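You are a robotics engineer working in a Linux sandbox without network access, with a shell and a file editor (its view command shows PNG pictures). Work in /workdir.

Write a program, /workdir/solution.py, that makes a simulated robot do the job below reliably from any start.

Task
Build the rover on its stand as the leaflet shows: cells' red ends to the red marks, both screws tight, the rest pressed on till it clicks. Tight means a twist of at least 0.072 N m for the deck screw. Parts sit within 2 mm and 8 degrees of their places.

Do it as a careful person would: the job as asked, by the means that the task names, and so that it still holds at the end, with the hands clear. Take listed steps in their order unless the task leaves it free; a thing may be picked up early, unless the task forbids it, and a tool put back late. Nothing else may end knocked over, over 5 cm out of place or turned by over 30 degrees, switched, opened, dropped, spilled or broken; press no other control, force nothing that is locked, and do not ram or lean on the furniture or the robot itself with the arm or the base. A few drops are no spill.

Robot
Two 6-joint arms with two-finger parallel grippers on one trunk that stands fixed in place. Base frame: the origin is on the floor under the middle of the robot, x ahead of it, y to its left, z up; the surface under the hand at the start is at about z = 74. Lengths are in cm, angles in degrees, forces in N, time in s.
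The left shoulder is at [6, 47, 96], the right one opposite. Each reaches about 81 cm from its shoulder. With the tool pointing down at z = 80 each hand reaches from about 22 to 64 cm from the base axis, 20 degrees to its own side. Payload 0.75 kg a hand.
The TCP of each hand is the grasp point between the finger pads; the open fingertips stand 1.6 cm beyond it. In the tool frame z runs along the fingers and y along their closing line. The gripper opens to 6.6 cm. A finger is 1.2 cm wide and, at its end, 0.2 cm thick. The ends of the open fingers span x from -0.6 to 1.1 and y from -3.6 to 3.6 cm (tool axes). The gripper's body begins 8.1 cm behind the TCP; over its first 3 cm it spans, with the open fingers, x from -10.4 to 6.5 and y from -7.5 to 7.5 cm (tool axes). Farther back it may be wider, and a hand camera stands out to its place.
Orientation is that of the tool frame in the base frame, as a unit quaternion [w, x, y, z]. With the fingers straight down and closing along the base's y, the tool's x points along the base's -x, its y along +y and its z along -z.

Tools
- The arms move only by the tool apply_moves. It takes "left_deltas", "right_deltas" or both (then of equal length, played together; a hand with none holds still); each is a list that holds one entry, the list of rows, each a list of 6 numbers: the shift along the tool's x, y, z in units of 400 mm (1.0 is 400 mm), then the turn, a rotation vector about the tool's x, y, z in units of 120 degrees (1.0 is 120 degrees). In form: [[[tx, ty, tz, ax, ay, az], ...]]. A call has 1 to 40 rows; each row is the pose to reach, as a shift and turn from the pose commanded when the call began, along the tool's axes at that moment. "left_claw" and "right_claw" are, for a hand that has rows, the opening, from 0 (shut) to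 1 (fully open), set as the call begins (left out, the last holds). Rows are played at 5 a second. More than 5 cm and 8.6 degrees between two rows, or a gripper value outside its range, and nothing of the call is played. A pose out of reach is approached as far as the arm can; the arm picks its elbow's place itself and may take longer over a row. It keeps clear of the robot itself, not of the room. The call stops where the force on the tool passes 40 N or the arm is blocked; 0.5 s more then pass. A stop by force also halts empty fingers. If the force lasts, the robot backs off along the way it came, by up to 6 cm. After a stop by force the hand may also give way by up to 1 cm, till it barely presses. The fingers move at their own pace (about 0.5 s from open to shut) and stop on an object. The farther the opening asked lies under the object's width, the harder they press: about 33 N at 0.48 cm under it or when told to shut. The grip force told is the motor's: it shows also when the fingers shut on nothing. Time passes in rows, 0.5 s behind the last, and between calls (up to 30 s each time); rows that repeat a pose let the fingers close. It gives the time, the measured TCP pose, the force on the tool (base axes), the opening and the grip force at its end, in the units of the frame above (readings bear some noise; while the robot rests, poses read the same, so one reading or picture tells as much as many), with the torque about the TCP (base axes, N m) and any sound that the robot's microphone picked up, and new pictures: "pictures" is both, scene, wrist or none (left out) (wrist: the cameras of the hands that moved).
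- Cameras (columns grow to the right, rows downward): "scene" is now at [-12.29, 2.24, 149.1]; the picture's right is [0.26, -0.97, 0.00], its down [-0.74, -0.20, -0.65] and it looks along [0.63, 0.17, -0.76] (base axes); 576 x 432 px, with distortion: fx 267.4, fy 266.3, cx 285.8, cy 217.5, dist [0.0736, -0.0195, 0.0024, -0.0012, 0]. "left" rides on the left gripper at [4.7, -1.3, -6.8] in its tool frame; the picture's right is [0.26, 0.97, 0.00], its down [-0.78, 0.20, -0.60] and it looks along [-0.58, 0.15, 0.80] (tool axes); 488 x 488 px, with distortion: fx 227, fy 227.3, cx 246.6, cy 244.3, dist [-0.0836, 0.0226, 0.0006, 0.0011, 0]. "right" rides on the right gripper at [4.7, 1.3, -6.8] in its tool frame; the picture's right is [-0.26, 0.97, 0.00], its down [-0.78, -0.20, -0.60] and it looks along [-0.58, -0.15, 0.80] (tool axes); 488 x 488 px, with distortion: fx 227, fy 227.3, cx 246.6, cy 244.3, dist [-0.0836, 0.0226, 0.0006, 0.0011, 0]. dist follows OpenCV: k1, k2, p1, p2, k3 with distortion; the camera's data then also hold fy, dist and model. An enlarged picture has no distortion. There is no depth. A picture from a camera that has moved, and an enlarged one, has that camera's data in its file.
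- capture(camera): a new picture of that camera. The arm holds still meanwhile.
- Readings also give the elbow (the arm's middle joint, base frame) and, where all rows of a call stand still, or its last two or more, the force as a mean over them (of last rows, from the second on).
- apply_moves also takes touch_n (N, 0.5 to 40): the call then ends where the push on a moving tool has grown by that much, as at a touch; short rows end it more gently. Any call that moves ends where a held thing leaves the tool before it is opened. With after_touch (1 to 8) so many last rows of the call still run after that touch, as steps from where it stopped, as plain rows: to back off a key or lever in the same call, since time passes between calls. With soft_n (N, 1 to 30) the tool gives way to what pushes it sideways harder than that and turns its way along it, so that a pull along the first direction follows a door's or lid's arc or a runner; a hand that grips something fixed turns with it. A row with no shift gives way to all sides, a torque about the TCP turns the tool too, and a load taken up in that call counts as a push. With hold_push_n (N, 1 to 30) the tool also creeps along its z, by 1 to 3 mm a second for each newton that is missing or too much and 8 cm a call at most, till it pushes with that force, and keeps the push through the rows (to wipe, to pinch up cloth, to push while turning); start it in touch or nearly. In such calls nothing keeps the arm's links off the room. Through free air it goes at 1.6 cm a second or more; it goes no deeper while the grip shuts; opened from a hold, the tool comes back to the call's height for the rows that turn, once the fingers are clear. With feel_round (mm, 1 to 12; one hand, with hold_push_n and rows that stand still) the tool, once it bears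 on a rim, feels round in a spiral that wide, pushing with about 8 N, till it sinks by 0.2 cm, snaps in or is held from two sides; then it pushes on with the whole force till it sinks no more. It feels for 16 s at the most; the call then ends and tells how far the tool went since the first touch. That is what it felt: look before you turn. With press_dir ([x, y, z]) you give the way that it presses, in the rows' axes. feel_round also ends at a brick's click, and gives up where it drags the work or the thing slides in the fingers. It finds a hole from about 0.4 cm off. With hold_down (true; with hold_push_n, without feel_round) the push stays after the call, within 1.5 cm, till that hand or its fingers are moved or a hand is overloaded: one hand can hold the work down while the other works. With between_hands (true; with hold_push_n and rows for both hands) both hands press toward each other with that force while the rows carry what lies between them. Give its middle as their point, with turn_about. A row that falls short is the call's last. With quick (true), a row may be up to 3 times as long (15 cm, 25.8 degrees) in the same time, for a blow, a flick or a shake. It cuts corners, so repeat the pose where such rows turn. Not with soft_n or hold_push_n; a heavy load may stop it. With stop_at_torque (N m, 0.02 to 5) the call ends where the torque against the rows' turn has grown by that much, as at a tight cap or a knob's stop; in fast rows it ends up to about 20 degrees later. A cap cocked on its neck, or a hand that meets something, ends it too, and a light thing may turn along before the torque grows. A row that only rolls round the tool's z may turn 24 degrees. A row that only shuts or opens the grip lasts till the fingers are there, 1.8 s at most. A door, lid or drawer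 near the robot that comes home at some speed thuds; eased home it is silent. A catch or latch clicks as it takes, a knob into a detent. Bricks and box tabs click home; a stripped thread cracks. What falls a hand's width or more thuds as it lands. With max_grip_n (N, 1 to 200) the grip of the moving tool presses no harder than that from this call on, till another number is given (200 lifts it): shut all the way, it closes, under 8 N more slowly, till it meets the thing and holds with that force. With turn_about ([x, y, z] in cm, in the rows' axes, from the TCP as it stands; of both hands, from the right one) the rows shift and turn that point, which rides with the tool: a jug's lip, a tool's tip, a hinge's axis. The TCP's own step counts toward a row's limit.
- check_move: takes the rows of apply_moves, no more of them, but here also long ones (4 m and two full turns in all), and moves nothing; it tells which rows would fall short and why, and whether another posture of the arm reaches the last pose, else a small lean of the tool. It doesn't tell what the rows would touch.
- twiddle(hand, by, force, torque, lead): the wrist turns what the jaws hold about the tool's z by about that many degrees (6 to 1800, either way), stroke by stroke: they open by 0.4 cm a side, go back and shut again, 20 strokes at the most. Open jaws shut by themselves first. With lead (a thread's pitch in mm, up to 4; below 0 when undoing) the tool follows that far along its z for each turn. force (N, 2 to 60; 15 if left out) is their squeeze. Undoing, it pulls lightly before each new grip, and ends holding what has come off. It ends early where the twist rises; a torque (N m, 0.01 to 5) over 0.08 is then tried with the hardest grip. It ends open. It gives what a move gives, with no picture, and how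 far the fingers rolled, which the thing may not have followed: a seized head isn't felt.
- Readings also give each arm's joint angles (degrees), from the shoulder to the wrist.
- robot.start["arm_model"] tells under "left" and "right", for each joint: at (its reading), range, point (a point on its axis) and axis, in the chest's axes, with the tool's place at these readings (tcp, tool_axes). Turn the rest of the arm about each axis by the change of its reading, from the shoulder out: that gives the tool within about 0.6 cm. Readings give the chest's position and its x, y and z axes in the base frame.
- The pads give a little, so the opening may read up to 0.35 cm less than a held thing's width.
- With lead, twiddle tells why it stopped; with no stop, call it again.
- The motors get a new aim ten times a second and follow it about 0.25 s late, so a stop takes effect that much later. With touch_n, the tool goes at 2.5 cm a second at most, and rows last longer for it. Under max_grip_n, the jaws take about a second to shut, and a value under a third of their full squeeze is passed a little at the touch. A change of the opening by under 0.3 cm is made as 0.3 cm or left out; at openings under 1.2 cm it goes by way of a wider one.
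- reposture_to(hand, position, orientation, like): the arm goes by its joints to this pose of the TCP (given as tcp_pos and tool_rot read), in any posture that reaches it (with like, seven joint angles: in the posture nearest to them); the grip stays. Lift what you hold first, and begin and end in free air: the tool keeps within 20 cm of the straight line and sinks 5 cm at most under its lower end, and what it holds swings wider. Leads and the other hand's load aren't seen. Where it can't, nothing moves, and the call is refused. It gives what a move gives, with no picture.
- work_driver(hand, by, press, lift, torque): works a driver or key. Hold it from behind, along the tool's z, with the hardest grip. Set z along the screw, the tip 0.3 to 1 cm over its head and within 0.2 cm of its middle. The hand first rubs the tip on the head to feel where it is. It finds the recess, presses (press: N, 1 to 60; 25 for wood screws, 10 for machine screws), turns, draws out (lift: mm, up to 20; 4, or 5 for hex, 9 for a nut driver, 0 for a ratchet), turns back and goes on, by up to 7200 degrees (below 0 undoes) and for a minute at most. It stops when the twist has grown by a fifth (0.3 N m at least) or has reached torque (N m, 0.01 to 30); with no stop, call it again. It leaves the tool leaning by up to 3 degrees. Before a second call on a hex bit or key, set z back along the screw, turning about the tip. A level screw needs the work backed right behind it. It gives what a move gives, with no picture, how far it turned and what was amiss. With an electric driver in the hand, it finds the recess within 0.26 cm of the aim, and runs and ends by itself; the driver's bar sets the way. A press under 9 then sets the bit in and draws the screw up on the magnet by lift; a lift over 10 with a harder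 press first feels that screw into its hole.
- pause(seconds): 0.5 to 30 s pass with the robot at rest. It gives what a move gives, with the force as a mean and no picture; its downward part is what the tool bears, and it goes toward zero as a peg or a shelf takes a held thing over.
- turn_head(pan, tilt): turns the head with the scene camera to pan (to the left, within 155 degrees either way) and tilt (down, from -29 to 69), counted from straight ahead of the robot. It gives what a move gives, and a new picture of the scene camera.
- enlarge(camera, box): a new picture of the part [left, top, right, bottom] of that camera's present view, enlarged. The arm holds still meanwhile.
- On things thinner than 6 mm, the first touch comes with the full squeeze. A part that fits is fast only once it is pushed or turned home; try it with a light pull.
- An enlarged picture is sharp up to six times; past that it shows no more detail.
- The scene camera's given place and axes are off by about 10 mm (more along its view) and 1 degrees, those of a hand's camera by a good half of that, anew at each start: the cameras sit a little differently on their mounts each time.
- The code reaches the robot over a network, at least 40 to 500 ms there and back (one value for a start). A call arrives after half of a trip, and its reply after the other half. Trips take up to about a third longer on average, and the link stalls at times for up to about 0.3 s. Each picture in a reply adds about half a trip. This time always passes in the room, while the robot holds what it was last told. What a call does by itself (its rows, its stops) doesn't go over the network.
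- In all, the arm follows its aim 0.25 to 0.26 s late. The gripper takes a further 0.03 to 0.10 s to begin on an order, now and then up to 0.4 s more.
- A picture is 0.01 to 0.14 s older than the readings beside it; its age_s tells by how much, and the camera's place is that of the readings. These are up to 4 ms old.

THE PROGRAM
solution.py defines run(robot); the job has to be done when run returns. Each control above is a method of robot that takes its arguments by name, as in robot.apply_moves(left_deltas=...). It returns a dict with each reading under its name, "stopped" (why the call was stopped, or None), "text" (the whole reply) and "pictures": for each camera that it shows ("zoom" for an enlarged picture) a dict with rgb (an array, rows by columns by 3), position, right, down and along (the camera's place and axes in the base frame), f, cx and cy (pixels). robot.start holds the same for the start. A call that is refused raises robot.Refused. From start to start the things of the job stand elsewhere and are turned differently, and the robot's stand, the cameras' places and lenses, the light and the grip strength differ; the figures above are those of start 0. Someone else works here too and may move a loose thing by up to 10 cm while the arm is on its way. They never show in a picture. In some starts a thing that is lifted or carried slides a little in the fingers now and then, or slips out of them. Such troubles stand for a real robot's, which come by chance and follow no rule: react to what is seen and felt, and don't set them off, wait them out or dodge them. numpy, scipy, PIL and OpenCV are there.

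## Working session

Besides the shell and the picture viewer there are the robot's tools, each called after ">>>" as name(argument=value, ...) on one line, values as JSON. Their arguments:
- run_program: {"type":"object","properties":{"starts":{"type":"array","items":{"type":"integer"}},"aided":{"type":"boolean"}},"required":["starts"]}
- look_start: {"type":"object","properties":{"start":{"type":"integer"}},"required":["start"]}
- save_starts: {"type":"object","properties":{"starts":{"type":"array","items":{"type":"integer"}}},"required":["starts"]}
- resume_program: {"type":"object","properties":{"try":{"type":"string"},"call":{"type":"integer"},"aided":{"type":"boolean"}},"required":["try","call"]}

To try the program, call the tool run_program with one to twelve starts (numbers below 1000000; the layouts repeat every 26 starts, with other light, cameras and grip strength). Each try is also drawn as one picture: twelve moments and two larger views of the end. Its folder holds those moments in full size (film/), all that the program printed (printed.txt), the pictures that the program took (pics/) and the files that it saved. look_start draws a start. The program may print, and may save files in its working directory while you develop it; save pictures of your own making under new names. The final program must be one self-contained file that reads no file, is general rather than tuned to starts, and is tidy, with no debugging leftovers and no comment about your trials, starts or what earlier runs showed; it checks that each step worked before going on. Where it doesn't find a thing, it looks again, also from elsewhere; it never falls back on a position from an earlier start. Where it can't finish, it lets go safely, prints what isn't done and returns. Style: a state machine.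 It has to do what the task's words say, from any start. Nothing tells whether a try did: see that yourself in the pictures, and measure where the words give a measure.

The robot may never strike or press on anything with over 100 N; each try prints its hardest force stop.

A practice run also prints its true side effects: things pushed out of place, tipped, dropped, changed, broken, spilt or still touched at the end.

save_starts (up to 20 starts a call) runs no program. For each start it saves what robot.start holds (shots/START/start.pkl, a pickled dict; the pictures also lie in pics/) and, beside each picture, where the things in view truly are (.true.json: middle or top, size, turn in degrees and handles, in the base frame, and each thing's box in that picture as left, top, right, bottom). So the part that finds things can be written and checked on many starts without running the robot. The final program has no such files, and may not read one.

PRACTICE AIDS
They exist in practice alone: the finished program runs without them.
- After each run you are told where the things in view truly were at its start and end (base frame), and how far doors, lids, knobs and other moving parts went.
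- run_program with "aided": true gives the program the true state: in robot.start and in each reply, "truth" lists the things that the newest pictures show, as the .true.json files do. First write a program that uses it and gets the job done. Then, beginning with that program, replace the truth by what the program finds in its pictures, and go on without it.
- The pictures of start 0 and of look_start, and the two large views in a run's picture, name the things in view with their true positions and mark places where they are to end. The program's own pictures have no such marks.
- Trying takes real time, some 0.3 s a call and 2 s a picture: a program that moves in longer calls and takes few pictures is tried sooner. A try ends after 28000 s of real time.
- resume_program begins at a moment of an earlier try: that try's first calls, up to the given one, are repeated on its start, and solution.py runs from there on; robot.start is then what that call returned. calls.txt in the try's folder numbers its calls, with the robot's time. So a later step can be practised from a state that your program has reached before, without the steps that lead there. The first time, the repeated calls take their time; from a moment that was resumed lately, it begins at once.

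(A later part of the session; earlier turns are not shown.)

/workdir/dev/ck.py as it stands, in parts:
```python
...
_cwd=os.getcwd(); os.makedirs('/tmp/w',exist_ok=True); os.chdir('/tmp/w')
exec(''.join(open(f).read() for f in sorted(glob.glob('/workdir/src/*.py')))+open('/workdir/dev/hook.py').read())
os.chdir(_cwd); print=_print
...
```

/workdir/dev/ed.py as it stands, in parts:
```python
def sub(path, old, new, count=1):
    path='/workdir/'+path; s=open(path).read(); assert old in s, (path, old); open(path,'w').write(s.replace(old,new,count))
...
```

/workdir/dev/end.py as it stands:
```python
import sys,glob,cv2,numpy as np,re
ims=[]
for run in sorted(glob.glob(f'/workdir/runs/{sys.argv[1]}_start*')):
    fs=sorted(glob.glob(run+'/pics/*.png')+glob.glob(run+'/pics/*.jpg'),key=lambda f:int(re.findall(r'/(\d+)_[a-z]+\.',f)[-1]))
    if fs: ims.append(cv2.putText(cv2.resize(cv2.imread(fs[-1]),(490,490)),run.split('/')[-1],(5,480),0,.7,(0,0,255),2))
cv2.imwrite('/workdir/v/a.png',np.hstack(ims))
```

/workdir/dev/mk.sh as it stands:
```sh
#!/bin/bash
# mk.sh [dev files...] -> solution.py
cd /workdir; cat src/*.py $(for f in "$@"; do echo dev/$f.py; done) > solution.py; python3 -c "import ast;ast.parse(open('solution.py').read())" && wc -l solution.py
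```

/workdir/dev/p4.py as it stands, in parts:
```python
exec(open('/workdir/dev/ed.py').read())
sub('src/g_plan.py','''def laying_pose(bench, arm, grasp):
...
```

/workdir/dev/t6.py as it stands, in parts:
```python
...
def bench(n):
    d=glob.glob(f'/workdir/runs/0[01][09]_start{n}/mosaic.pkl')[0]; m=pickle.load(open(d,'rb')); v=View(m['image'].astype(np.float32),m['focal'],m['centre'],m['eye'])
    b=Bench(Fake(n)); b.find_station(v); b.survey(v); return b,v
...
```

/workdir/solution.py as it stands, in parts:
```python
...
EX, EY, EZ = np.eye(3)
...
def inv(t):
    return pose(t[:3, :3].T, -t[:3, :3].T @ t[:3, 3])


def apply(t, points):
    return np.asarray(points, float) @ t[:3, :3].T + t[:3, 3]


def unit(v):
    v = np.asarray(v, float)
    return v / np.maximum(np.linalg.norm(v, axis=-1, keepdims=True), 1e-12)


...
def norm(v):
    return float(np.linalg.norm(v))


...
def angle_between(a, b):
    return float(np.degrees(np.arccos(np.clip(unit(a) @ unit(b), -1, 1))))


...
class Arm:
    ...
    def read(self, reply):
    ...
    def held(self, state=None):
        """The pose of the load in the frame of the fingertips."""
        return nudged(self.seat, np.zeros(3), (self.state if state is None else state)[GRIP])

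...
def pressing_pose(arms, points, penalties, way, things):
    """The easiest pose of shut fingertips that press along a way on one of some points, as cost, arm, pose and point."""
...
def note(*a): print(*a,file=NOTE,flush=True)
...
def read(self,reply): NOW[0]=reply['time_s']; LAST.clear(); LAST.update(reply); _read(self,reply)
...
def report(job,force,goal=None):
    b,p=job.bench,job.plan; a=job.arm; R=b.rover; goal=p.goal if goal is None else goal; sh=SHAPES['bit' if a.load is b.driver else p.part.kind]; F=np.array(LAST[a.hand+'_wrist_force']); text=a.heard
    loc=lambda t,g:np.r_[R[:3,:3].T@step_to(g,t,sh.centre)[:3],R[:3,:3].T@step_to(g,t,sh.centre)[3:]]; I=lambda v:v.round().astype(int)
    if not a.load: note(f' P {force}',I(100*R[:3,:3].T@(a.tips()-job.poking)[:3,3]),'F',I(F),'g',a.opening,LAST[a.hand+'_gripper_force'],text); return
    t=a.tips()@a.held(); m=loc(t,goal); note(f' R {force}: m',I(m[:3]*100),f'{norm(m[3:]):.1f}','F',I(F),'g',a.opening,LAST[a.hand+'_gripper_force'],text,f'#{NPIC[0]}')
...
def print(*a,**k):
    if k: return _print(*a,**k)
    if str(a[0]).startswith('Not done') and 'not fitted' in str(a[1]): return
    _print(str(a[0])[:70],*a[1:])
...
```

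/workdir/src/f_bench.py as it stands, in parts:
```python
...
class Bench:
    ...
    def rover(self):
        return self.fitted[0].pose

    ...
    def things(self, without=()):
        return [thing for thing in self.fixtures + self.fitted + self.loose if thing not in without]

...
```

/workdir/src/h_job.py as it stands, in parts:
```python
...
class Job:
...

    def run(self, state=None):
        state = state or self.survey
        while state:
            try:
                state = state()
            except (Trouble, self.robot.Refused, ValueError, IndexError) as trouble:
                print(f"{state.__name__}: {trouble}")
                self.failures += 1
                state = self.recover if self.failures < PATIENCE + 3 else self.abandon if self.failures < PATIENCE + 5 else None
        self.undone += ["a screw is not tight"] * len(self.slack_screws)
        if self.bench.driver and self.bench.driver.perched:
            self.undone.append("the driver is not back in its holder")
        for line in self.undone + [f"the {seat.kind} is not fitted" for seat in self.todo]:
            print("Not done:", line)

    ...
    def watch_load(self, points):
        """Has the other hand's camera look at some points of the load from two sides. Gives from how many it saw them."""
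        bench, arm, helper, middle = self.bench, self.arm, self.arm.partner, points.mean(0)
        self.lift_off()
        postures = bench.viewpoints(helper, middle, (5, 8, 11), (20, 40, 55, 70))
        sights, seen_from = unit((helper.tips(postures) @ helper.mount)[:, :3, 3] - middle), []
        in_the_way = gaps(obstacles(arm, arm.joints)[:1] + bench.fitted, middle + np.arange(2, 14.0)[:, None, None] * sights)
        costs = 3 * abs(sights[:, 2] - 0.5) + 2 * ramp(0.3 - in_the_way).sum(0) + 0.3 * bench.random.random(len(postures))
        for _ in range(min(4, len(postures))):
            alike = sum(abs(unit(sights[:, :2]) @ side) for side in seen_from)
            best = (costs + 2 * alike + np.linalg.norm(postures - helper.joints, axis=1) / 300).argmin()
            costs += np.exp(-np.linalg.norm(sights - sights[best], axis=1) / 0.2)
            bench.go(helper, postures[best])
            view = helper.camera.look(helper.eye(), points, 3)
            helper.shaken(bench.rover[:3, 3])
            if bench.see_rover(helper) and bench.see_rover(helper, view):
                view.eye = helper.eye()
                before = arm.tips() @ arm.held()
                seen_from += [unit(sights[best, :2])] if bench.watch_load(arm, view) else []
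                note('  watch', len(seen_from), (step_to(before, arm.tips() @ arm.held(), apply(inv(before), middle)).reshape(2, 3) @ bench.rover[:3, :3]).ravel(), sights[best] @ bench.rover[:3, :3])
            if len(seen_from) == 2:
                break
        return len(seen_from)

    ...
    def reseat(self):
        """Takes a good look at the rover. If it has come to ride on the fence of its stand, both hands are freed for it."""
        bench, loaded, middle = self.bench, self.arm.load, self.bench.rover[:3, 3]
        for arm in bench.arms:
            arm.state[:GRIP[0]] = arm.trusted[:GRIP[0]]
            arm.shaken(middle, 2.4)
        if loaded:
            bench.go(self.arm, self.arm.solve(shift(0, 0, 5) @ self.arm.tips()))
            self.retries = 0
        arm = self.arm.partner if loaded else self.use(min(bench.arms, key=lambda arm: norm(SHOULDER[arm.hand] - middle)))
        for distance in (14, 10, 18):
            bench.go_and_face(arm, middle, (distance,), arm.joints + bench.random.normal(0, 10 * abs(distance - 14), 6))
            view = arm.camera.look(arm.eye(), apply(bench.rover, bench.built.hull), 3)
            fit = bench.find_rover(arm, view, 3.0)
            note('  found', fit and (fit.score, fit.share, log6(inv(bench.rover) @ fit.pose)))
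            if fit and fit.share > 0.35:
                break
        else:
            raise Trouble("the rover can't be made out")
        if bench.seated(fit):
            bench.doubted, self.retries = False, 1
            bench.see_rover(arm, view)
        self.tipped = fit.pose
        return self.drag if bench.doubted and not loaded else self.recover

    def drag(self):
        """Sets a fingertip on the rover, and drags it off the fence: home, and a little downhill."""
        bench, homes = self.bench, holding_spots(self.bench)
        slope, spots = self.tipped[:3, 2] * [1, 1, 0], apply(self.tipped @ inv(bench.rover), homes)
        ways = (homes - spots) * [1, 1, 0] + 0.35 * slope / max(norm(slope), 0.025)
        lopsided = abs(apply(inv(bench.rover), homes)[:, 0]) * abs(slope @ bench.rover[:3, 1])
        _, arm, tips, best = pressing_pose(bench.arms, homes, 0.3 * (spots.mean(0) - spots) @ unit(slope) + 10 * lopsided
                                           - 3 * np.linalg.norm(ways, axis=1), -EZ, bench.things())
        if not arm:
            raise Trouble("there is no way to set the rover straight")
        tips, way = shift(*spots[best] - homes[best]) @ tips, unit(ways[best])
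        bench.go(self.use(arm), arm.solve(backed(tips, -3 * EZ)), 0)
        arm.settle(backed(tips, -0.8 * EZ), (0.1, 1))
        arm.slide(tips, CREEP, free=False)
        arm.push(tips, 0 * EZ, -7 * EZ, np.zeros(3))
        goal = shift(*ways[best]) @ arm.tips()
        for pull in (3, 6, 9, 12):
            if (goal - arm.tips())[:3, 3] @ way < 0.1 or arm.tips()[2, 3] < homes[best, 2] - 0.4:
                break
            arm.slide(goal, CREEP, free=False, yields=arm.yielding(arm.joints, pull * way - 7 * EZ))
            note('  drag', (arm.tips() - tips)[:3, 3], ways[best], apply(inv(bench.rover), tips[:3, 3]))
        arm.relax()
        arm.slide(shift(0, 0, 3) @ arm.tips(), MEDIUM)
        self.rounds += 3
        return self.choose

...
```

```bash
cd /workdir && grep -v "^   #\|CK call\| R \| P " runs/071_start120/notes.txt | tail -n +61 | cut -c1-200; python3 - <<'E'
import sys,glob,cv2,numpy as np,re
ims=[]
for run in ['069_start105','069_start118','070_start104','071_start120']:
    fs=sorted(glob.glob('/workdir/runs/'+run+'/pics/*.png')+glob.glob('/workdir/runs/'+run+'/pics/*.jpg'),key=lambda f:int(re.findall(r'/(\d+)_[a-z]+\.',f)[-1]))
    ims.append(cv2.putText(cv2.resize(cv2.imread(fs[-1]),(490,490)),run,(5,480),0,.7,(0,0,255),2))
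cv2.imwrite('/workdir/v/a.png',np.hstack(ims))
E
grep -n "def seated" -A14 src/f_bench.py; grep -n "def holding_spots" -A22 src/g_plan.py
```

```text
  found (np.float64(0.8332753113983365), np.float64(0.9217118997912317), array([-0.02,  0.01, -0.01,  0.24,  0.41, -0.69]))
recover t2921 w1271 wheel
choose t2926 w1272 wheel
finish t2926 w1272 wheel
376:    def seated(self, fit):
377-        """Whether a fit shows the rover level, and within the fence of its stand."""
378-        return bool(fit) and angle_between(fit.pose[:3, 2], EZ) < 1.5 and norm((fit.pose - self.rover)[:3, 3]) < 1
379-
380-    def see_rover(self, arm, view=None):
381-        """Learns where an arm is from a view of the rover, unless that seems to sit askew."""
382-        eye, rover = arm.eye(), self.rover
383-
384-        def vet(view, fit):
385-            if not self.calibrated or (self.seated(fit) and fit.score > 0.56):
386-                return fit
387-            found = self.find_rover(arm, view, 0.8)
388-            if self.seated(found):
389-                arm.shaken(rover[:3, 3], 2.4)
390-            elif found:
470:def holding_spots(bench):
471-    return np.array([apply(thing.pose, spot) for thing in bench.fitted for spot in HOLDS.get(thing.kind, ())])
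472-
473-
474-def holding_pose(bench, arm, poses, opening, place, force):
475-    """The cost, pose and force with which the other hand holds the rover while an arm takes some poses and presses at a place.
476-
477-    The force, in the rover's frame, may stray; it must not tip the rover over any edge of what the stand bears."""
478-    spots, place = holding_spots(bench), apply(inv(bench.rover), place)
479-    outward, reach = BORNE[:, :2], BORNE[:, 2]
480-    forces = force + STRAY_FORCE * np.vstack([normals(force), -normals(force)])
481-    moments = ((place[2] + 0.3) * forces[:, :2] @ outward.T - forces[:, 2:] * (outward @ place[:2] - reach)).max(0)
482-    local = apply(inv(bench.rover), spots)
483-    levers = reach - local[:, :2] @ outward.T - STRAY_SLOPE * (local[:, 2:] + 0.3)
484-    needed = np.maximum(moments / np.maximum(levers, 0.3), 0).max(1)
485-    things = bench.things() + [thing for tips in poses + [backed(poses[-1], way_in(poses[-1]))]
486-                               for thing in obstacles(arm, arm.solve(tips), opening)]
487-    cost, helper, tips, best = pressing_pose([arm.partner], spots, needed / 3 + 6 * ramp(0.6 - levers.min(1)), -EZ, things)
488-    return cost, tips, np.clip(needed[best] + 5, 10, 22) if helper else 0
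489-
490-
491-def clamping_poses(bench, arm, seat):
492-    """Poses in which an arm grips the middle of the bumper's bar, one finger midway between the posts, as cost and pose."""
```

View /workdir/v/a.png

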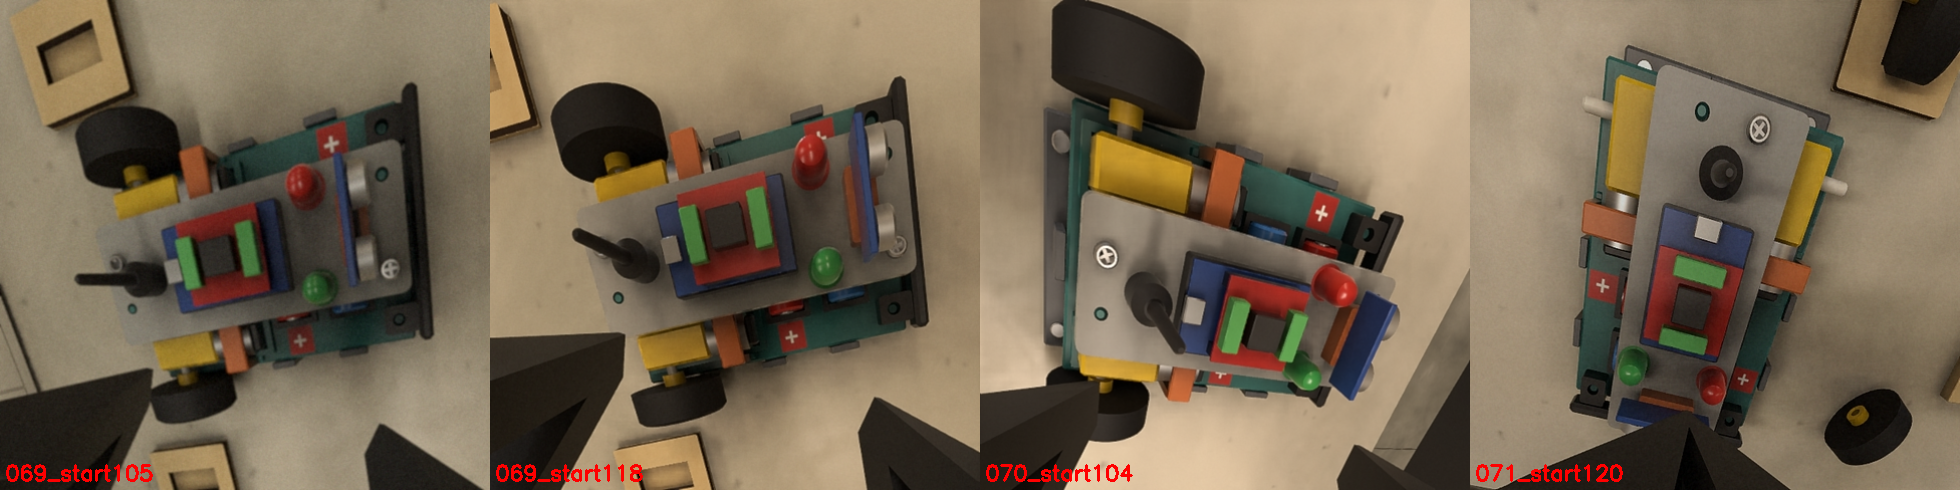

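```bash
cd /workdir && grep -n "HOLDS" -A5 src/c_shapes.py src/a_core.py src/g_plan.py | head -30; grep -n "def pressing_pose" -A24 src/g_plan.py; grep -n "note(\|report(\|poking\b" src/*.py | cut -c1-110; grep -n "insert: there\|no free way" -B6 runs/070_start104/notes.txt | grep -v "^[0-9]*-   #" | cut -c1-160 | tail -12
```

```text
src/g_plan.py:45:HOLDS = {"chassis": [(x, y, 0) for x in (-4.35, 4.35) for y in (-3.7, -2.5, -0.8, 0.3)],
src/g_plan.py-46-         "deck": [(x, y, 0) for x, y in ((-0.7, -2.5), (0.7, -2.5), (0, -2.9), (-1.6, -1.7), (1.6, -1.7), (0, -0.2))],
src/g_plan.py-47-         "shield": [(0, -0.35, 1.8)]}
src/g_plan.py-48-
src/g_plan.py-49-# For each kind: the middle of a grip, the line on which the fingers close, the width there, and how poor a grip it is.
src/g_plan.py-50-DOME_GRIPS = [((0, 0, 1.1), EX, 1.3, 0), ((0, 0, 1.0), EZ, 2.05, 3)]
--
src/g_plan.py:471:    return np.array([apply(thing.pose, spot) for thing in bench.fitted for spot in HOLDS.get(thing.kind, ())])
src/g_plan.py-472-
src/g_plan.py-473-
src/g_plan.py-474-def holding_pose(bench, arm, poses, opening, place, force):
src/g_plan.py-475-    """The cost, pose and force with which the other hand holds the rover while an arm takes some poses and presses at a place.
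src/g_plan.py-476-
458:def pressing_pose(arms, points, penalties, way, things):
459-    """The easiest pose of shut fingertips that press along a way on one of some points, as cost, arm, pose and point."""
460-    angles = np.array(list(itertools.product(range(0, 360, 20), (0, 14, 28, 40, 50, 60), range(0, 360, 30))))
461-    tips = np.tile(np.eye(4), (len(angles), 1, 1))
462-    tips[:, :3, :3] = (Rotation.align_vectors([way], [EZ])[0] * Rotation.from_euler("ZYZ", angles, degrees=True)).as_matrix()
463-    tips[:, :3, 3] = -np.clip(3 * tips[:, :3, 0] @ way, -0.5, 0.5)[:, None] * tips[:, :3, 0]
464-    awkward = angles[:, 1] ** 2 / 900 + 3 * abs(tips[:, :3, 1] @ way)
465-    placed = np.concatenate([shift(*point) @ tips for point in points])
466-    cost, arm, best = easiest(arms, backed(placed, 0.45 * way), 0, np.add.outer(penalties, awkward).ravel(), things, 2 * way)
467-    return (cost, arm, placed[best], best // len(tips)) if arm else (cost, None, None, None)
468-
469-
470-def holding_spots(bench):
471-    return np.array([apply(thing.pose, spot) for thing in bench.fitted for spot in HOLDS.get(thing.kind, ())])
472-
473-
474-def holding_pose(bench, arm, poses, opening, place, force):
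475-    """The cost, pose and force with which the other hand holds the rover while an arm takes some poses and presses at a place.
476-
477-    The force, in the rover's frame, may stray; it must not tip the rover over any edge of what the stand bears."""
478-    spots, place = holding_spots(bench), apply(inv(bench.rover), place)
479-    outward, reach = BORNE[:, :2], BORNE[:, 2]
480-    forces = force + STRAY_FORCE * np.vstack([normals(force), -normals(force)])
481-    moments = ((place[2] + 0.3) * forces[:, :2] @ outward.T - forces[:, 2:] * (outward @ place[:2] - reach)).max(0)
482-    local = apply(inv(bench.rover), spots)
src/h_job.py:230:        note('  touch', over_table(arm.tips(), arm.opening).round(2))
src/h_job.py:258:            note('  off', (tips - arm.tips())[:3, 3])
src/h_job.py:331:        note('  down', (arm.tips() @ arm.held() - plan.goal)[2, 3].round(2))
src/h_job.py:363:        note('  hold', round(firmness), firmness and apply(inv(bench.rover), hold[:3, 3]), fi
src/h_job.py:390:        report(self, PUSHES[0])
src/h_job.py:402:                if "snap" in arm.heard or not rock.any(): report(self, size)
src/h_job.py:432:            report(self, round(short, 2), goal)
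src/h_job.py:442:            report(self, f'aim {(100 * self.bench.rover[:3, :3].T @ aside).round().astype(int
src/h_job.py:448:                    report(self, f'stir{radius}', goal)
src/h_job.py:502:                note('  watch', len(seen_from), (step_to(before, arm.tips() @ arm.held(), app
src/h_job.py:528:        note('  check', fit and (round(fit.score, 2), log6(inv(goal) @ fit.pose)))
src/h_job.py:563:                self.poking = tips
src/h_job.py:656:            note('  draw', radius, (arm.tips() - start)[:3, 3], arm.force)
src/h_job.py:660:        note('  drawn', rise, (arm.tips() - start)[:3, 3], arm.force)
src/h_job.py:693:                report(self, force, goal)
src/h_job.py:776:            note('  found', fit and (fit.score, fit.share, log6(inv(bench.rover) @ fit.pose))
src/h_job.py:807:            note('  drag', (arm.tips() - tips)[:3, 3], ways[best], apply(inv(bench.rover), ti
289-carry t2093 w949 wheel
292-insert t2106 w958 wheel
294-  hold 15 [ 4.15 -2.25  0.38] 50
295:  !! Trouble('there is no free way for the right arm')
```

```bash
cd /workdir && python3 - <<'E'
exec(open('/workdir/dev/ed.py').read())
sub('src/h_job.py','''        lopsided = abs(apply(inv(bench.rover), homes)[:, 0]) * abs(slope @ bench.rover[:3, 1])
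        _, arm, tips, best = pressing_pose(bench.arms, homes, 0.3 * (spots.mean(0) - spots) @ unit(slope) + 10 * lopsided
                                           - 3 * np.linalg.norm(ways, axis=1), -EZ, bench.things())
''','''        local, twist = apply(inv(bench.rover), homes), angle_between(self.tipped[:3, 0] * [1, 1, 0], bench.rover[:3, 0])
        penalties = (0.3 * (spots.mean(0) - spots) @ unit(slope) + 10 * abs(local[:, 0] * (slope @ bench.rover[:3, 1]))
                     - 3 * np.linalg.norm(ways, axis=1) - 0.4 * min(twist, 4) * np.linalg.norm(local[:, :2], axis=1))
        _, arm, tips, best = pressing_pose(bench.arms, homes, penalties, -EZ, bench.things())
''')
sub('src/h_job.py','''            bench.doubted, self.retries = False, 1
''','''            bench.doubted, self.retries, self.rounds = False, 1, 0
''')
sub('src/h_job.py','''        self.rounds += 3
''','''        self.rounds += 2
''')
E
cat > dev/final.py <<'E'
"""Builds the clean solution.py from src/ (no dev calls)."""
import glob,re,ast
text=''.join(open(f).read() for f in sorted(glob.glob('/workdir/src/*.py')))
out=[]
for line in text.split('\n'):
    s=line.strip()
    if s.startswith(('note(','report(','self.poking =')) or ': report(' in s or s=='before = arm.tips() @ arm.held()':
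        continue
    out.append(line)
text='\n'.join(out)
old='''    def run(self, state=None):
        state = state or self.survey
'''
assert old in text
text=text.replace(old,'''    def run(self):
        state = self.survey
''')
ast.parse(text)
open('/workdir/solution.py','w').write(text)
print(len(text.split('\n')),'lines')
E
python3 dev/final.py && python3 -m pyflakes solution.py 2>&1 | head; grep -n "before = arm.tips() @ arm.held()" src/*.py; sed -n 1,40p solution.py; sed -n 375,400p src/f_bench.py
```

```text
3177 lines
python3.13: No module named pyflakes
src/h_job.py:500:                before = arm.tips() @ arm.held()
import contextlib
import functools
import heapq
import itertools

import cv2
import numpy as np
from numpy.lib.stride_tricks import sliding_window_view
from scipy import ndimage
from scipy.spatial import ConvexHull
from scipy.spatial.distance import cdist
from scipy.spatial.transform import Rotation

# Lengths are in cm, angles in degrees, poses are 4 x 4 matrices.

HANDS = ("left", "right")
EX, EY, EZ = np.eye(3)


def pose(rot=None, at=(0, 0, 0)):
    out = np.eye(4)
    if rot is not None:
        out[:3, :3] = rot
    out[:3, 3] = at
    return out


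def turn(x, y, z):
    """The rotation matrix of a rotation vector."""
    return cv2.Rodrigues(np.radians([x, y, z]))[0]


def rotvec(rot):
    return Rotation.from_matrix(rot[:3, :3]).as_rotvec(degrees=True)


def shift(x, y, z):
    return pose(None, (x, y, z))



    def seated(self, fit):
        """Whether a fit shows the rover level, and within the fence of its stand."""
        return bool(fit) and angle_between(fit.pose[:3, 2], EZ) < 1.5 and norm((fit.pose - self.rover)[:3, 3]) < 1

    def see_rover(self, arm, view=None):
        """Learns where an arm is from a view of the rover, unless that seems to sit askew."""
        eye, rover = arm.eye(), self.rover

        def vet(view, fit):
            if not self.calibrated or (self.seated(fit) and fit.score > 0.56):
                return fit
            found = self.find_rover(arm, view, 0.8)
            if self.seated(found):
                arm.shaken(rover[:3, 3], 2.4)
            elif found:
                self.doubted, fit = True, None
            return fit if self.seated(fit) else None

        return self.see(arm, self.built, lambda state: eye @ inv(arm.eye(state)) @ rover, apply(rover, self.built.hull),
                        self.hiding(arm) + drawn(self.loose), 0.56, view, vet)

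    def see_load(self, arm, doubts):
        """Learns how the load sits in the fingers."""
        eye, shape = arm.eye(), arm.load.shape
        arm.carry(arm.load, arm.held(), doubts)
```

```bash
cd /workdir && dev/mk.sh hook
```

```text
3298 solution.py
```

>>> run_program(starts=[130,146,132,133])

```text
start 130: the program ran to its end; ended at 2259 s after 1012 calls; force stops 0; side effects: none; picture: runs/072_start130/film.png
truly, at the start (base frame, cm): gear motor middle [32.2, 27.4, 75.1], turned -171.0 degrees; gear motor middle [39.6, 2.3, 75.1], turned 159.0 degrees; battery cell middle [41.0, 26.0, 74.9], turned -168.0 degrees; battery cell middle [50.4, 44.7, 74.9], turned 89.0 degrees; rover deck middle [43.3, -8.3, 76.0], turned -85.0 degrees; motor clip middle [28.3, 0.4, 74.6], turned 22.0 degrees; motor clip middle [51.9, 8.1, 74.6], turned -146.0 degrees; front bumper middle [44.9, 46.8, 74.8], turned -106.0 degrees; deck screw middle [22.5, -2.2, 74.3], turned -131.0 degrees; deck screw middle [28.7, -6.8, 74.3], turned -122.0 degrees; rover controller middle [44.0, 36.2, 74.8], turned -58.0 degrees; motor shield middle [61.7, 41.8, 74.9], turned -172.0 degrees; sonar sensor middle [51.5, 15.6, 74.7], turned 140.0 degrees; lamp dome middle [52.3, -22.1, 74.6], turned 103.0 degrees; lamp dome middle [56.0, -12.6, 74.6], turned 141.0 degrees; rover antenna middle [36.9, 51.7, 74.8], turned -56.0 degrees
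truly, at the end (base frame, cm): gear motor middle [41.4, 18.2, 77.9], turned 179.0 degrees; gear motor middle [41.3, 9.6, 77.9], turned 179.0 degrees; battery cell middle [33.2, 14.0, 77.7], turned -91.0 degrees; battery cell middle [36.3, 13.9, 77.7], turned 89.0 degrees; rover deck middle [37.7, 13.9, 80.8], turned -91.0 degrees; motor clip middle [39.6, 10.3, 78.2], turned -91.0 degrees; motor clip middle [39.6, 17.5, 78.2], turned 89.0 degrees; front bumper middle [30.5, 14.0, 77.6], turned -91.0 degrees; deck screw middle [44.1, 12.8, 80.3], turned -29.0 degrees; rover controller middle [38.3, 13.9, 81.6], turned -91.0 degrees; motor shield middle [38.0, 13.9, 82.7], turned -91.0 degrees; sonar sensor middle [32.4, 14.0, 82.4], turned -90.0 degrees; lamp dome middle [34.3, 16.0, 81.8], turned 79.0 degrees; lamp dome middle [34.3, 12.0, 81.8], turned -86.0 degrees; rover antenna middle [42.5, 13.9, 83.8], turned 38.0 degrees; rover wheel middle [43.3, 7.6, 77.8], turned 0.0 degrees
carry: the left arm was stopped: stopped in row 8 (left hand): the hel
set_down: the right arm was stopped: stopped in row 16 (right hand): t

start 146: the program ran to its end; ended at 2328 s after 973 calls; force stops 0; side effects: none; picture: runs/072_start146/film.png
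truly, at the start (base frame, cm): gear motor middle [40.2, 24.3, 75.1], turned -149.0 degrees; gear motor middle [29.8, 8.9, 75.1], turned 172.0 degrees; battery cell middle [29.2, 42.5, 74.9], turned 74.0 degrees; battery cell middle [56.4, 21.6, 74.9], turned 130.0 degrees; rover deck middle [37.7, -15.5, 76.0], turned -177.0 degrees; motor clip middle [28.9, 30.6, 74.6], turned 67.0 degrees; motor clip middle [30.7, 22.0, 74.6], turned -162.0 degrees; front bumper middle [49.7, 43.7, 74.8], turned -120.0 degrees; deck screw middle [29.9, 1.6, 74.4], turned -142.0 degrees; deck screw middle [37.2, 2.6, 74.4], turned -144.0 degrees; rover controller middle [37.7, 47.4, 74.8], turned -26.0 degrees; motor shield middle [69.1, 39.9, 74.9], turned -150.0 degrees; sonar sensor middle [58.6, 33.9, 74.7], turned 11.0 degrees; lamp dome middle [31.5, -4.6, 74.6], turned -121.0 degrees; lamp dome middle [66.3, -16.2, 74.6], turned 71.0 degrees; rover antenna middle [59.4, 47.4, 74.8], turned -135.0 degrees
truly, at the end (base frame, cm): gear motor middle [46.5, 18.2, 77.9], turned 179.0 degrees; gear motor middle [46.3, 9.5, 77.9], turned 179.0 degrees; battery cell middle [41.4, 14.0, 77.7], turned 89.0 degrees; battery cell middle [38.2, 14.0, 77.7], turned -91.0 degrees; rover deck middle [42.7, 13.9, 80.8], turned -91.0 degrees; motor clip middle [44.7, 17.5, 78.2], turned 89.0 degrees; motor clip middle [44.5, 10.3, 78.2], turned 89.0 degrees; front bumper middle [35.5, 14.1, 77.6], turned -91.0 degrees; deck screw middle [49.1, 12.7, 80.3], turned 3.0 degrees; deck screw middle [36.2, 15.8, 80.4], turned 170.0 degrees; rover controller middle [43.3, 13.9, 81.6], turned -91.0 degrees; motor shield middle [43.0, 13.9, 82.7], turned -91.0 degrees; sonar sensor middle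 [37.4, 14.0, 82.4], turned -91.0 degrees; lamp dome middle [39.3, 16.0, 81.8], turned 82.0 degrees; lamp dome middle [39.3, 12.0, 81.8], turned -64.0 degrees; rover antenna middle [47.5, 13.9, 83.8], turned 53.0 degrees
pick: the clip is not where it was

start 132: the program ran to its end; ended at 2920 s after 1357 calls; force stops 0; side effects: none; picture: runs/072_start132/film.png
truly, at the start (base frame, cm): gear motor middle [49.7, 15.5, 75.1], turned -153.0 degrees; gear motor middle [43.5, -8.4, 75.1], turned -170.0 degrees; battery cell middle [41.6, 21.2, 74.9], turned 0.0 degrees; battery cell middle [51.6, 34.2, 74.9], turned -129.0 degrees; rover deck middle [42.0, -16.9, 76.0], turned -94.0 degrees; motor clip middle [34.1, 2.1, 74.6], turned -39.0 degrees; motor clip middle [60.3, 0.5, 74.6], turned 22.0 degrees; front bumper middle [51.6, 41.2, 74.8], turned 173.0 degrees; deck screw middle [56.9, -14.5, 74.3], turned 18.0 degrees; deck screw middle [34.3, -34.0, 74.3], turned -167.0 degrees; rover controller middle [60.6, 27.1, 74.8], turned -88.0 degrees; motor shield middle [35.6, 32.7, 74.9], turned 78.0 degrees; sonar sensor middle [59.9, 10.8, 74.7], turned 52.0 degrees; lamp dome middle [72.4, -28.6, 74.6], turned 104.0 degrees; lamp dome middle [36.1, 7.2, 74.6], turned 12.0 degrees; rover antenna middle [35.4, 41.5, 74.8], turned -34.0 degrees
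truly, at the end (base frame, cm): gear motor middle [51.5, 8.2, 77.9], turned 179.0 degrees; gear motor middle [51.4, -0.5, 77.9], turned 179.0 degrees; battery cell middle [43.3, 4.1, 77.7], turned -91.0 degrees; battery cell middle [46.4, 4.0, 77.7], turned 89.0 degrees; rover deck middle [47.8, 4.0, 80.8], turned -91.0 degrees; motor clip middle [49.6, 0.3, 78.2], turned 89.0 degrees; motor clip middle [49.7, 7.5, 78.2], turned 89.0 degrees; front bumper middle [40.6, 4.1, 77.6], turned -91.0 degrees; deck screw middle [54.1, 2.7, 80.3], turned -34.0 degrees; deck screw middle [41.3, 5.9, 80.4], turned -90.0 degrees; rover controller middle [48.4, 4.0, 81.6], turned -91.0 degrees; motor shield middle [48.1, 4.0, 82.7], turned -91.0 degrees; sonar sensor middle [42.5, 4.1, 82.4], turned -91.0 degrees; lamp dome middle [44.4, 6.0, 81.8], turned 132.0 degrees; lamp dome middle [44.3, 2.0, 81.8], turned -92.0 degrees; rover antenna middle [52.6, 3.9, 83.8], turned 82.0 degrees
check: the cell is not in its place
pick: the grip on the cell is 2.32 cm wide, which doesn't fit
check: the cell is not in its place
insert: something blocks the left arm
check: the cell is not in its place
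check: the cell is not in its place
pick: the left arm was stopped: stopped in row 2 (left hand): the held

start 133: the program ran to its end; ended at 2312 s after 1076 calls; force stops 0; side effects: none; picture: runs/072_start133/film.png
truly, at the start (base frame, cm): gear motor middle [35.0, -3.4, 75.1], turned 161.0 degrees; gear motor middle [35.8, -15.5, 75.1], turned -177.0 degrees; battery cell middle [35.3, 15.3, 74.9], turned -166.0 degrees; battery cell middle [63.8, 29.5, 74.9], turned 37.0 degrees; rover deck middle [48.9, -27.1, 75.7], turned -90.0 degrees; motor clip middle [54.9, 25.3, 74.6], turned -140.0 degrees; motor clip middle [44.9, -18.6, 74.6], turned 54.0 degrees; front bumper middle [54.4, 16.6, 74.8], turned 31.0 degrees; deck screw middle [35.3, -32.8, 74.4], turned -46.0 degrees; deck screw middle [31.1, -21.3, 74.3], turned -120.0 degrees; rover controller middle [36.6, 28.5, 74.8], turned 150.0 degrees; motor shield middle [48.0, 31.0, 74.9], turned -137.0 degrees; sonar sensor middle [64.9, 16.5, 74.7], turned 67.0 degrees; lamp dome middle [51.6, -14.9, 74.6], turned -34.0 degrees; lamp dome middle [47.8, -37.7, 74.6], turned 23.0 degrees; rover antenna middle [61.5, 1.4, 74.8], turned -41.0 degrees
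truly, at the end (base frame, cm): gear motor middle [51.4, -1.7, 77.9], turned 180.0 degrees; gear motor middle [51.4, -10.4, 77.9], turned 180.0 degrees; battery cell middle [46.4, -6.0, 77.7], turned 90.0 degrees; battery cell middle [43.3, -6.0, 77.7], turned -90.0 degrees; rover deck middle [47.7, -6.1, 80.8], turned -90.0 degrees; motor clip middle [49.7, -2.5, 78.2], turned 89.0 degrees; motor clip middle [49.6, -9.7, 78.2], turned 90.0 degrees; front bumper middle [40.6, -6.0, 77.6], turned -90.0 degrees; deck screw middle [54.1, -7.2, 80.3], turned 114.0 degrees; deck screw middle [41.3, -4.2, 80.4], turned -87.0 degrees; rover controller middle [48.3, -6.1, 81.6], turned -90.0 degrees; motor shield middle [48.0, -6.1, 82.7], turned 90.0 degrees; sonar sensor middle [42.4, -6.0, 82.4], turned -90.0 degrees; lamp dome middle [44.3, -4.0, 81.8], turned 57.0 degrees; lamp dome middle [44.3, -8.0, 81.8], turned -80.0 degrees; rover antenna middle [52.5, -6.1, 83.8], turned -24.0 degrees
carry: the right arm was stopped: stopped in row 10 (right hand): the 
pick: the grip on the screw is 0.0 cm wide, which doesn't fit
```

```bash
cd /workdir; python3 dev/end.py 072; grep -n -i "shield" src/c_shapes.py src/g_plan.py src/a_core.py | cut -c1-220; grep -v "^   #\|CK call" runs/072_start132/notes.txt | awk '/cell/&&!s{s=1} s{print}' | head -150 | cut -c1-170
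```

```text
src/c_shapes.py:81:def shield_solids():
src/c_shapes.py:162:          "controller": controller_solids(), "shield": shield_solids(), "sonar": sonar_solids(),
src/c_shapes.py:186:         "shield": ("green", [-EZ], [EZ, EX]), "sonar": ("navy", [(0, -1, -0.08)], [-EZ, (0, 1, 0.15)]),
src/c_shapes.py:196:KIT = {"deck": 1, "wheel": 2, "motor": 2, "cell": 2, "controller": 1, "sonar": 1, "shield": 1, "clip": 2, "red dome": 1,
src/g_plan.py:36:         Seat("shield", shift(0, 0.6, DECK_TOP + 1.0), 0.6, (0, 0, 1.8), lean=(0, -0.05, 0)),
src/g_plan.py:47:         "shield": [(0, -0.35, 1.8)]}
src/g_plan.py:61:    "shield": [((0, 0, 0.75), EX, 3.4, 0), ((0, 0, 1.1), EY, 3.6, 0.3)],
src/g_plan.py:77:    return np.array([spin(0, 0, angle) for angle in ((0, 180) if kind in ("clip", "shield") else (0,))])
choose t877 w563 cell
pick t877 w563 cell left cost 0.6 direct True cell tilt 7>0 w1.85 at [52. 37. 75.]
carry t900 w572 cell
insert t907 w576 cell
 R aim [0 0 0]: m [-3 -2 72] 0.2 F [-6  6  1] g 1.71 32.8  #119
 R 0: m [21 14 51] 0.6 F [ 12 -13  -4] g 1.71 33.3  #119
 R stir0.07: m [-30 -10 -27] 0.7 F [ 15 -14  -3] g 1.71 33.1  #119
 R 0: m [-28  -3 -12] 0.3 F [ 18 -18  -4] g 1.71 32.9  #119
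check t928 w586 cell
  check (np.float64(0.69), array([ 0.23, -0.1 ,  0.26, -0.97,  9.02,  1.3 ]))
  check (np.float64(0.66), array([-0.15, -0.1 ,  0.28,  2.29,  9.9 ,  1.05]))
  !! Trouble('the cell is not in its place')
recover t931 w588 cell
choose t932 w588 cell
pick t935 w590 cell left cost 1.2 direct True cell tilt 10>0 w1.85 at [47.  6. 78.]
  !! Trouble("the grip on the cell is 2.32 cm wide, which doesn't fit")
recover t953 w596 cell
choose t959 w599 cell
pick t961 w600 cell left cost 2.0 direct True cell tilt 9>0 w1.85 at [47.  6. 78.]
carry t979 w607 cell
insert t983 w610 cell
 R aim [0 0 0]: m [-16   1  75] 0.3 F [-1  0 -5] g 1.71 33.5  #135
 R 0: m [ 2 -2 13] 0.3 F [-9  8  2] g 1.71 32.9  #135
check t1003 w618 cell
  check (np.float64(0.6), array([ 0.23,  0.07, -0.01, 10.  ,  9.25, -0.52]))
  check (np.float64(0.69), array([ 0.11,  0.05,  0.26,  2.9 ,  8.91, -0.12]))
  !! Trouble('the cell is not in its place')
recover t1006 w620 cell
choose t1007 w620 cell
pick t1009 w622 cell left cost 1.5 direct True cell tilt 9>0 w1.85 at [47.  6. 78.]
carry t1029 w629 cell
insert t1033 w633 cell
  !! Trouble('something blocks the left arm')
recover t1044 w639 cell
carry t1048 w640 cell
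set_down t1048 w644 cell
  down 0.01
choose t1074 w656 cell
pick t1074 w657 cell left cost 3.7 direct True cell tilt 12>10 w1.85 at [50. 18. 75.]
carry t1103 w666 cell
insert t1114 w672 cell
 R aim [0 0 0]: m [-2  2 70] 0.2 F [ 7 -8 -4] g 1.67 32.9  #161
 R 0: m [ 6 15 39] 0.3 F [-5  4  6] g 1.67 33.3  #161
 R stir0.07: m [12 16 25] 0.5 F [ 5 -6  6] g 1.67 33.2  #161
check t1131 w681 cell
  check (np.float64(0.6), array([-0.07, -0.02,  0.45, -2.05,  4.54,  1.9 ]))
  check (np.float64(0.6), array([-0.09, -0.03,  0.36, -0.48,  6.79,  1.84]))
  !! Trouble('the cell is not in its place')
recover t1134 w683 cell
choose t1135 w684 cell
pick t1137 w686 cell left cost 5.1 direct True cell tilt 17>10 w1.85 at [47.  6. 78.]
carry t1155 w692 cell
insert t1162 w698 cell
 R aim [0 0 0]: m [ 5 -3 70] 0.2 F [-6  7  3] g 1.71 32.5  #176
 R 0: m [-1  3 20] 0.3 F [-5  5  6] g 1.71 33.2  #176
check t1180 w705 cell
  check (np.float64(0.62), array([-0.43, -0.07,  0.25,  0.89,  8.3 ,  1.47]))
  check (np.float64(0.52), array([-0.46, -0.04,  0.24, -0.27,  8.29,  1.6 ]))
  !! Trouble('the cell is not in its place')
recover t1183 w707 cell
choose t1184 w708 cell
pick t1186 w710 cell left cost 5.1 direct True cell tilt 18>10 w1.85 at [47.  5. 78.]
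   > 547 apply_moves stopped in row 2 (left hand): the held thing left the tool; the commanded pose is now the measured one
  !! Trouble('the left arm was stopped: stopped in row 2 (left hand): the held thing left the tool; the commanded pose is now the measured one')
recover t1204 w716 cell
choose t1210 w717 cell
hunt t1212 w718 cell
choose t1216 w721 cell
pick t1216 w731 cell left cost 12.7 direct False cell tilt 29>41 w1.85 at [47.  4. 77.]
carry t1244 w739 cell
set_down t1244 w741 cell
  down 1.57
choose t1266 w751 cell
hunt t1270 w752 cell
choose t1276 w755 cell
pick t1276 w759 cell left cost 12.4 direct False cell tilt 57>31 w1.85 at [54. 27. 77.]
carry t1306 w767 cell
set_down t1306 w767 cell
  down -0.03
choose t1325 w774 cell
pick t1325 w775 cell left cost 3.7 direct True cell tilt 12>10 w1.85 at [34. 27. 75.]
carry t1344 w781 cell
insert t1350 w784 cell
 R aim [0 0 0]: m [ 6  4 91] 0.4 F [ 14 -12  -3] g 1.71 31.7  #213
 R 0: m [-3 -2  1] 0.1 F [ 13 -12  -4] g 1.71 31.2  #213
check t1370 w792 cell
  check (np.float64(0.94), array([-0.  ,  0.09, -0.14,  2.92,  0.08,  0.04]))
choose t1370 w793 cell
pick t1370 w794 cell left cost 4.2 direct True cell tilt 8>0 w1.85 at [42. 23. 75.]
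carry t1389 w800 cell
insert t1397 w803 cell
 R aim [0 0 0]: m [-16 -13  45] 0.5 F [ 0 -1 -6] g 1.71 32.7  #221
 R 0: m [  1 -18 -23] 0.3 F [ 4 -4  3] g 1.71 33.1  #221
check t1415 w811 cell
  check (np.float64(0.94), array([-0.03,  0.02, -0.12, -0.63,  0.28,  0.05]))
choose t1415 w811 bumper
pick t1415 w812 bumper left cost 1.6 direct True bumper tilt 10>10 w2.28 at [52. 43. 75.]
carry t1437 w817 bumper
insert t1451 w823 bumper
  hold 19 [ 4.35 -0.8   0.  ] 14
 R aim [0 0 0]: m [  2   0 127] 0.2 F [-8  8  2] g 2.2 31.0  #230
 R 0.5: m [ 3  0 65] 0.3 F [ 1 -1  3] g 2.2 31.3  #230
 R 0: m [1 4 3] 0.4 F [-5  4  9] g 2.2 31.2  #230
check t1484 w839 bumper
  check (np.float64(0.79), array([-0.16,  0.17,  0.01, 10.66, -2.61,  0.82]))
  check (np.float64(0.93), array([0.01, 0.01, 0.11, 0.45, 0.04, 0.1 ]))
poke t1496 w845 bumper
  hold 19 [ 3.97 -0.86  0.32] 40
 P 8 [14  6 24] F [ 2 -5 16] g 0.53 32.7 
 P 13 [14  7 19] F [-2 -2 20] g 0.53 33.3 
   > 719 apply_moves heard: snap
 P 16 [14  7 13] F [-7  4 21] g 0.53 32.6 snap
choose t1570 w879 deck
pick t1570 w886 deck right cost 1.3 direct True deck tilt 40>40 w5.79 at [ 43. -15.  76.]
carry t1602 w893 deck
insert t1607 w896 deck
  hold 10 [-4.35 -0.8   0.  ] 60
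 R aim [0 0 0]: m [  1   1 117] 0.1 F [ 7 13 -4] g 5.7 31.0  #244
 R 0.4: m [ 1  0 55] 0.3 F [1 4 3] g 5.7 30.9  #244
 R 0: m [ 2 -2  0] 0.6 F [ 7 15  9] g 5.7 30.4  #244
check t1648 w926 deck
  check (np.float64(0.85), array([ 0.01,  0.02,  0.07, -0.37,  0.14,  0.11]))
choose t1656 w930 screw
pick t1656 w933 screw right cost 6.3 direct True screw tilt 11>70 w0.9 at [ 35. -32.  74.]
  touch 0.01
  off [-0.05 -0.05  0.06]
carry t1681 w941 screw
insert t1690 w948 screw
  hold 15 [-0.  -0.2  4. ] 0
 R aim [0 0 0]: m [ 14  -2 100] 0.4 F [ 3 11 -4] g 0.8 21.2  #258
 R 0.35: m [-16   8  77] 0.5 F [-2 -7  4] g 0.8 21.9  #258
 R aim [0 0 0]: m [ -1   2 116] 0.2 F [ 0  3 -4] g 0.8 21.5  #260
 R 0.35: m [-16   7  77] 0.5 F [-1 -6  5] g 0.8 22.1  #260
watch t1743 w994 screw
  watch 1 [ 0.07 -0.43 -0.06 -6.76 -1.03  0.39] [-0.55  0.69  0.47]
  watch 2 [-0.    0.04  0.04  2.02 -0.31  0.02] [-0.85 -0.3   0.42]
insert t1777 w1022 screw
  hold 15 [ 0.48 -0.29  4.12] 14
 R aim [0 0 0]: m [-18   9 147] 0.8 F [ 2  6 -6] g 0.8 21.5  #278
 R 0.35: m [ 0 -2 30] 0.1 F [-1 -7  3] g 0.8 21.5  #278
 R 0: m [ 0  3 14] 0.4 F [-1 -5  4] g 0.8 21.8  #278
check t1818 w1055 screw
  check (np.float64(0.61), array([-0.04,  0.21, -0.11, -5.82, -1.65, -0.47]))
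choose t1828 w1061 screw
pick t1828 w1064 screw right cost 8.2 direct True screw tilt 11>70 w0.9 at [ 57. -13.  74.]
  touch 0.02
  off [0.08 0.08 0.06]
carry t1858 w1075 screw
insert t1872 w1084 screw
  hold 17 [-3.97 -3.64  0.32] 40
```

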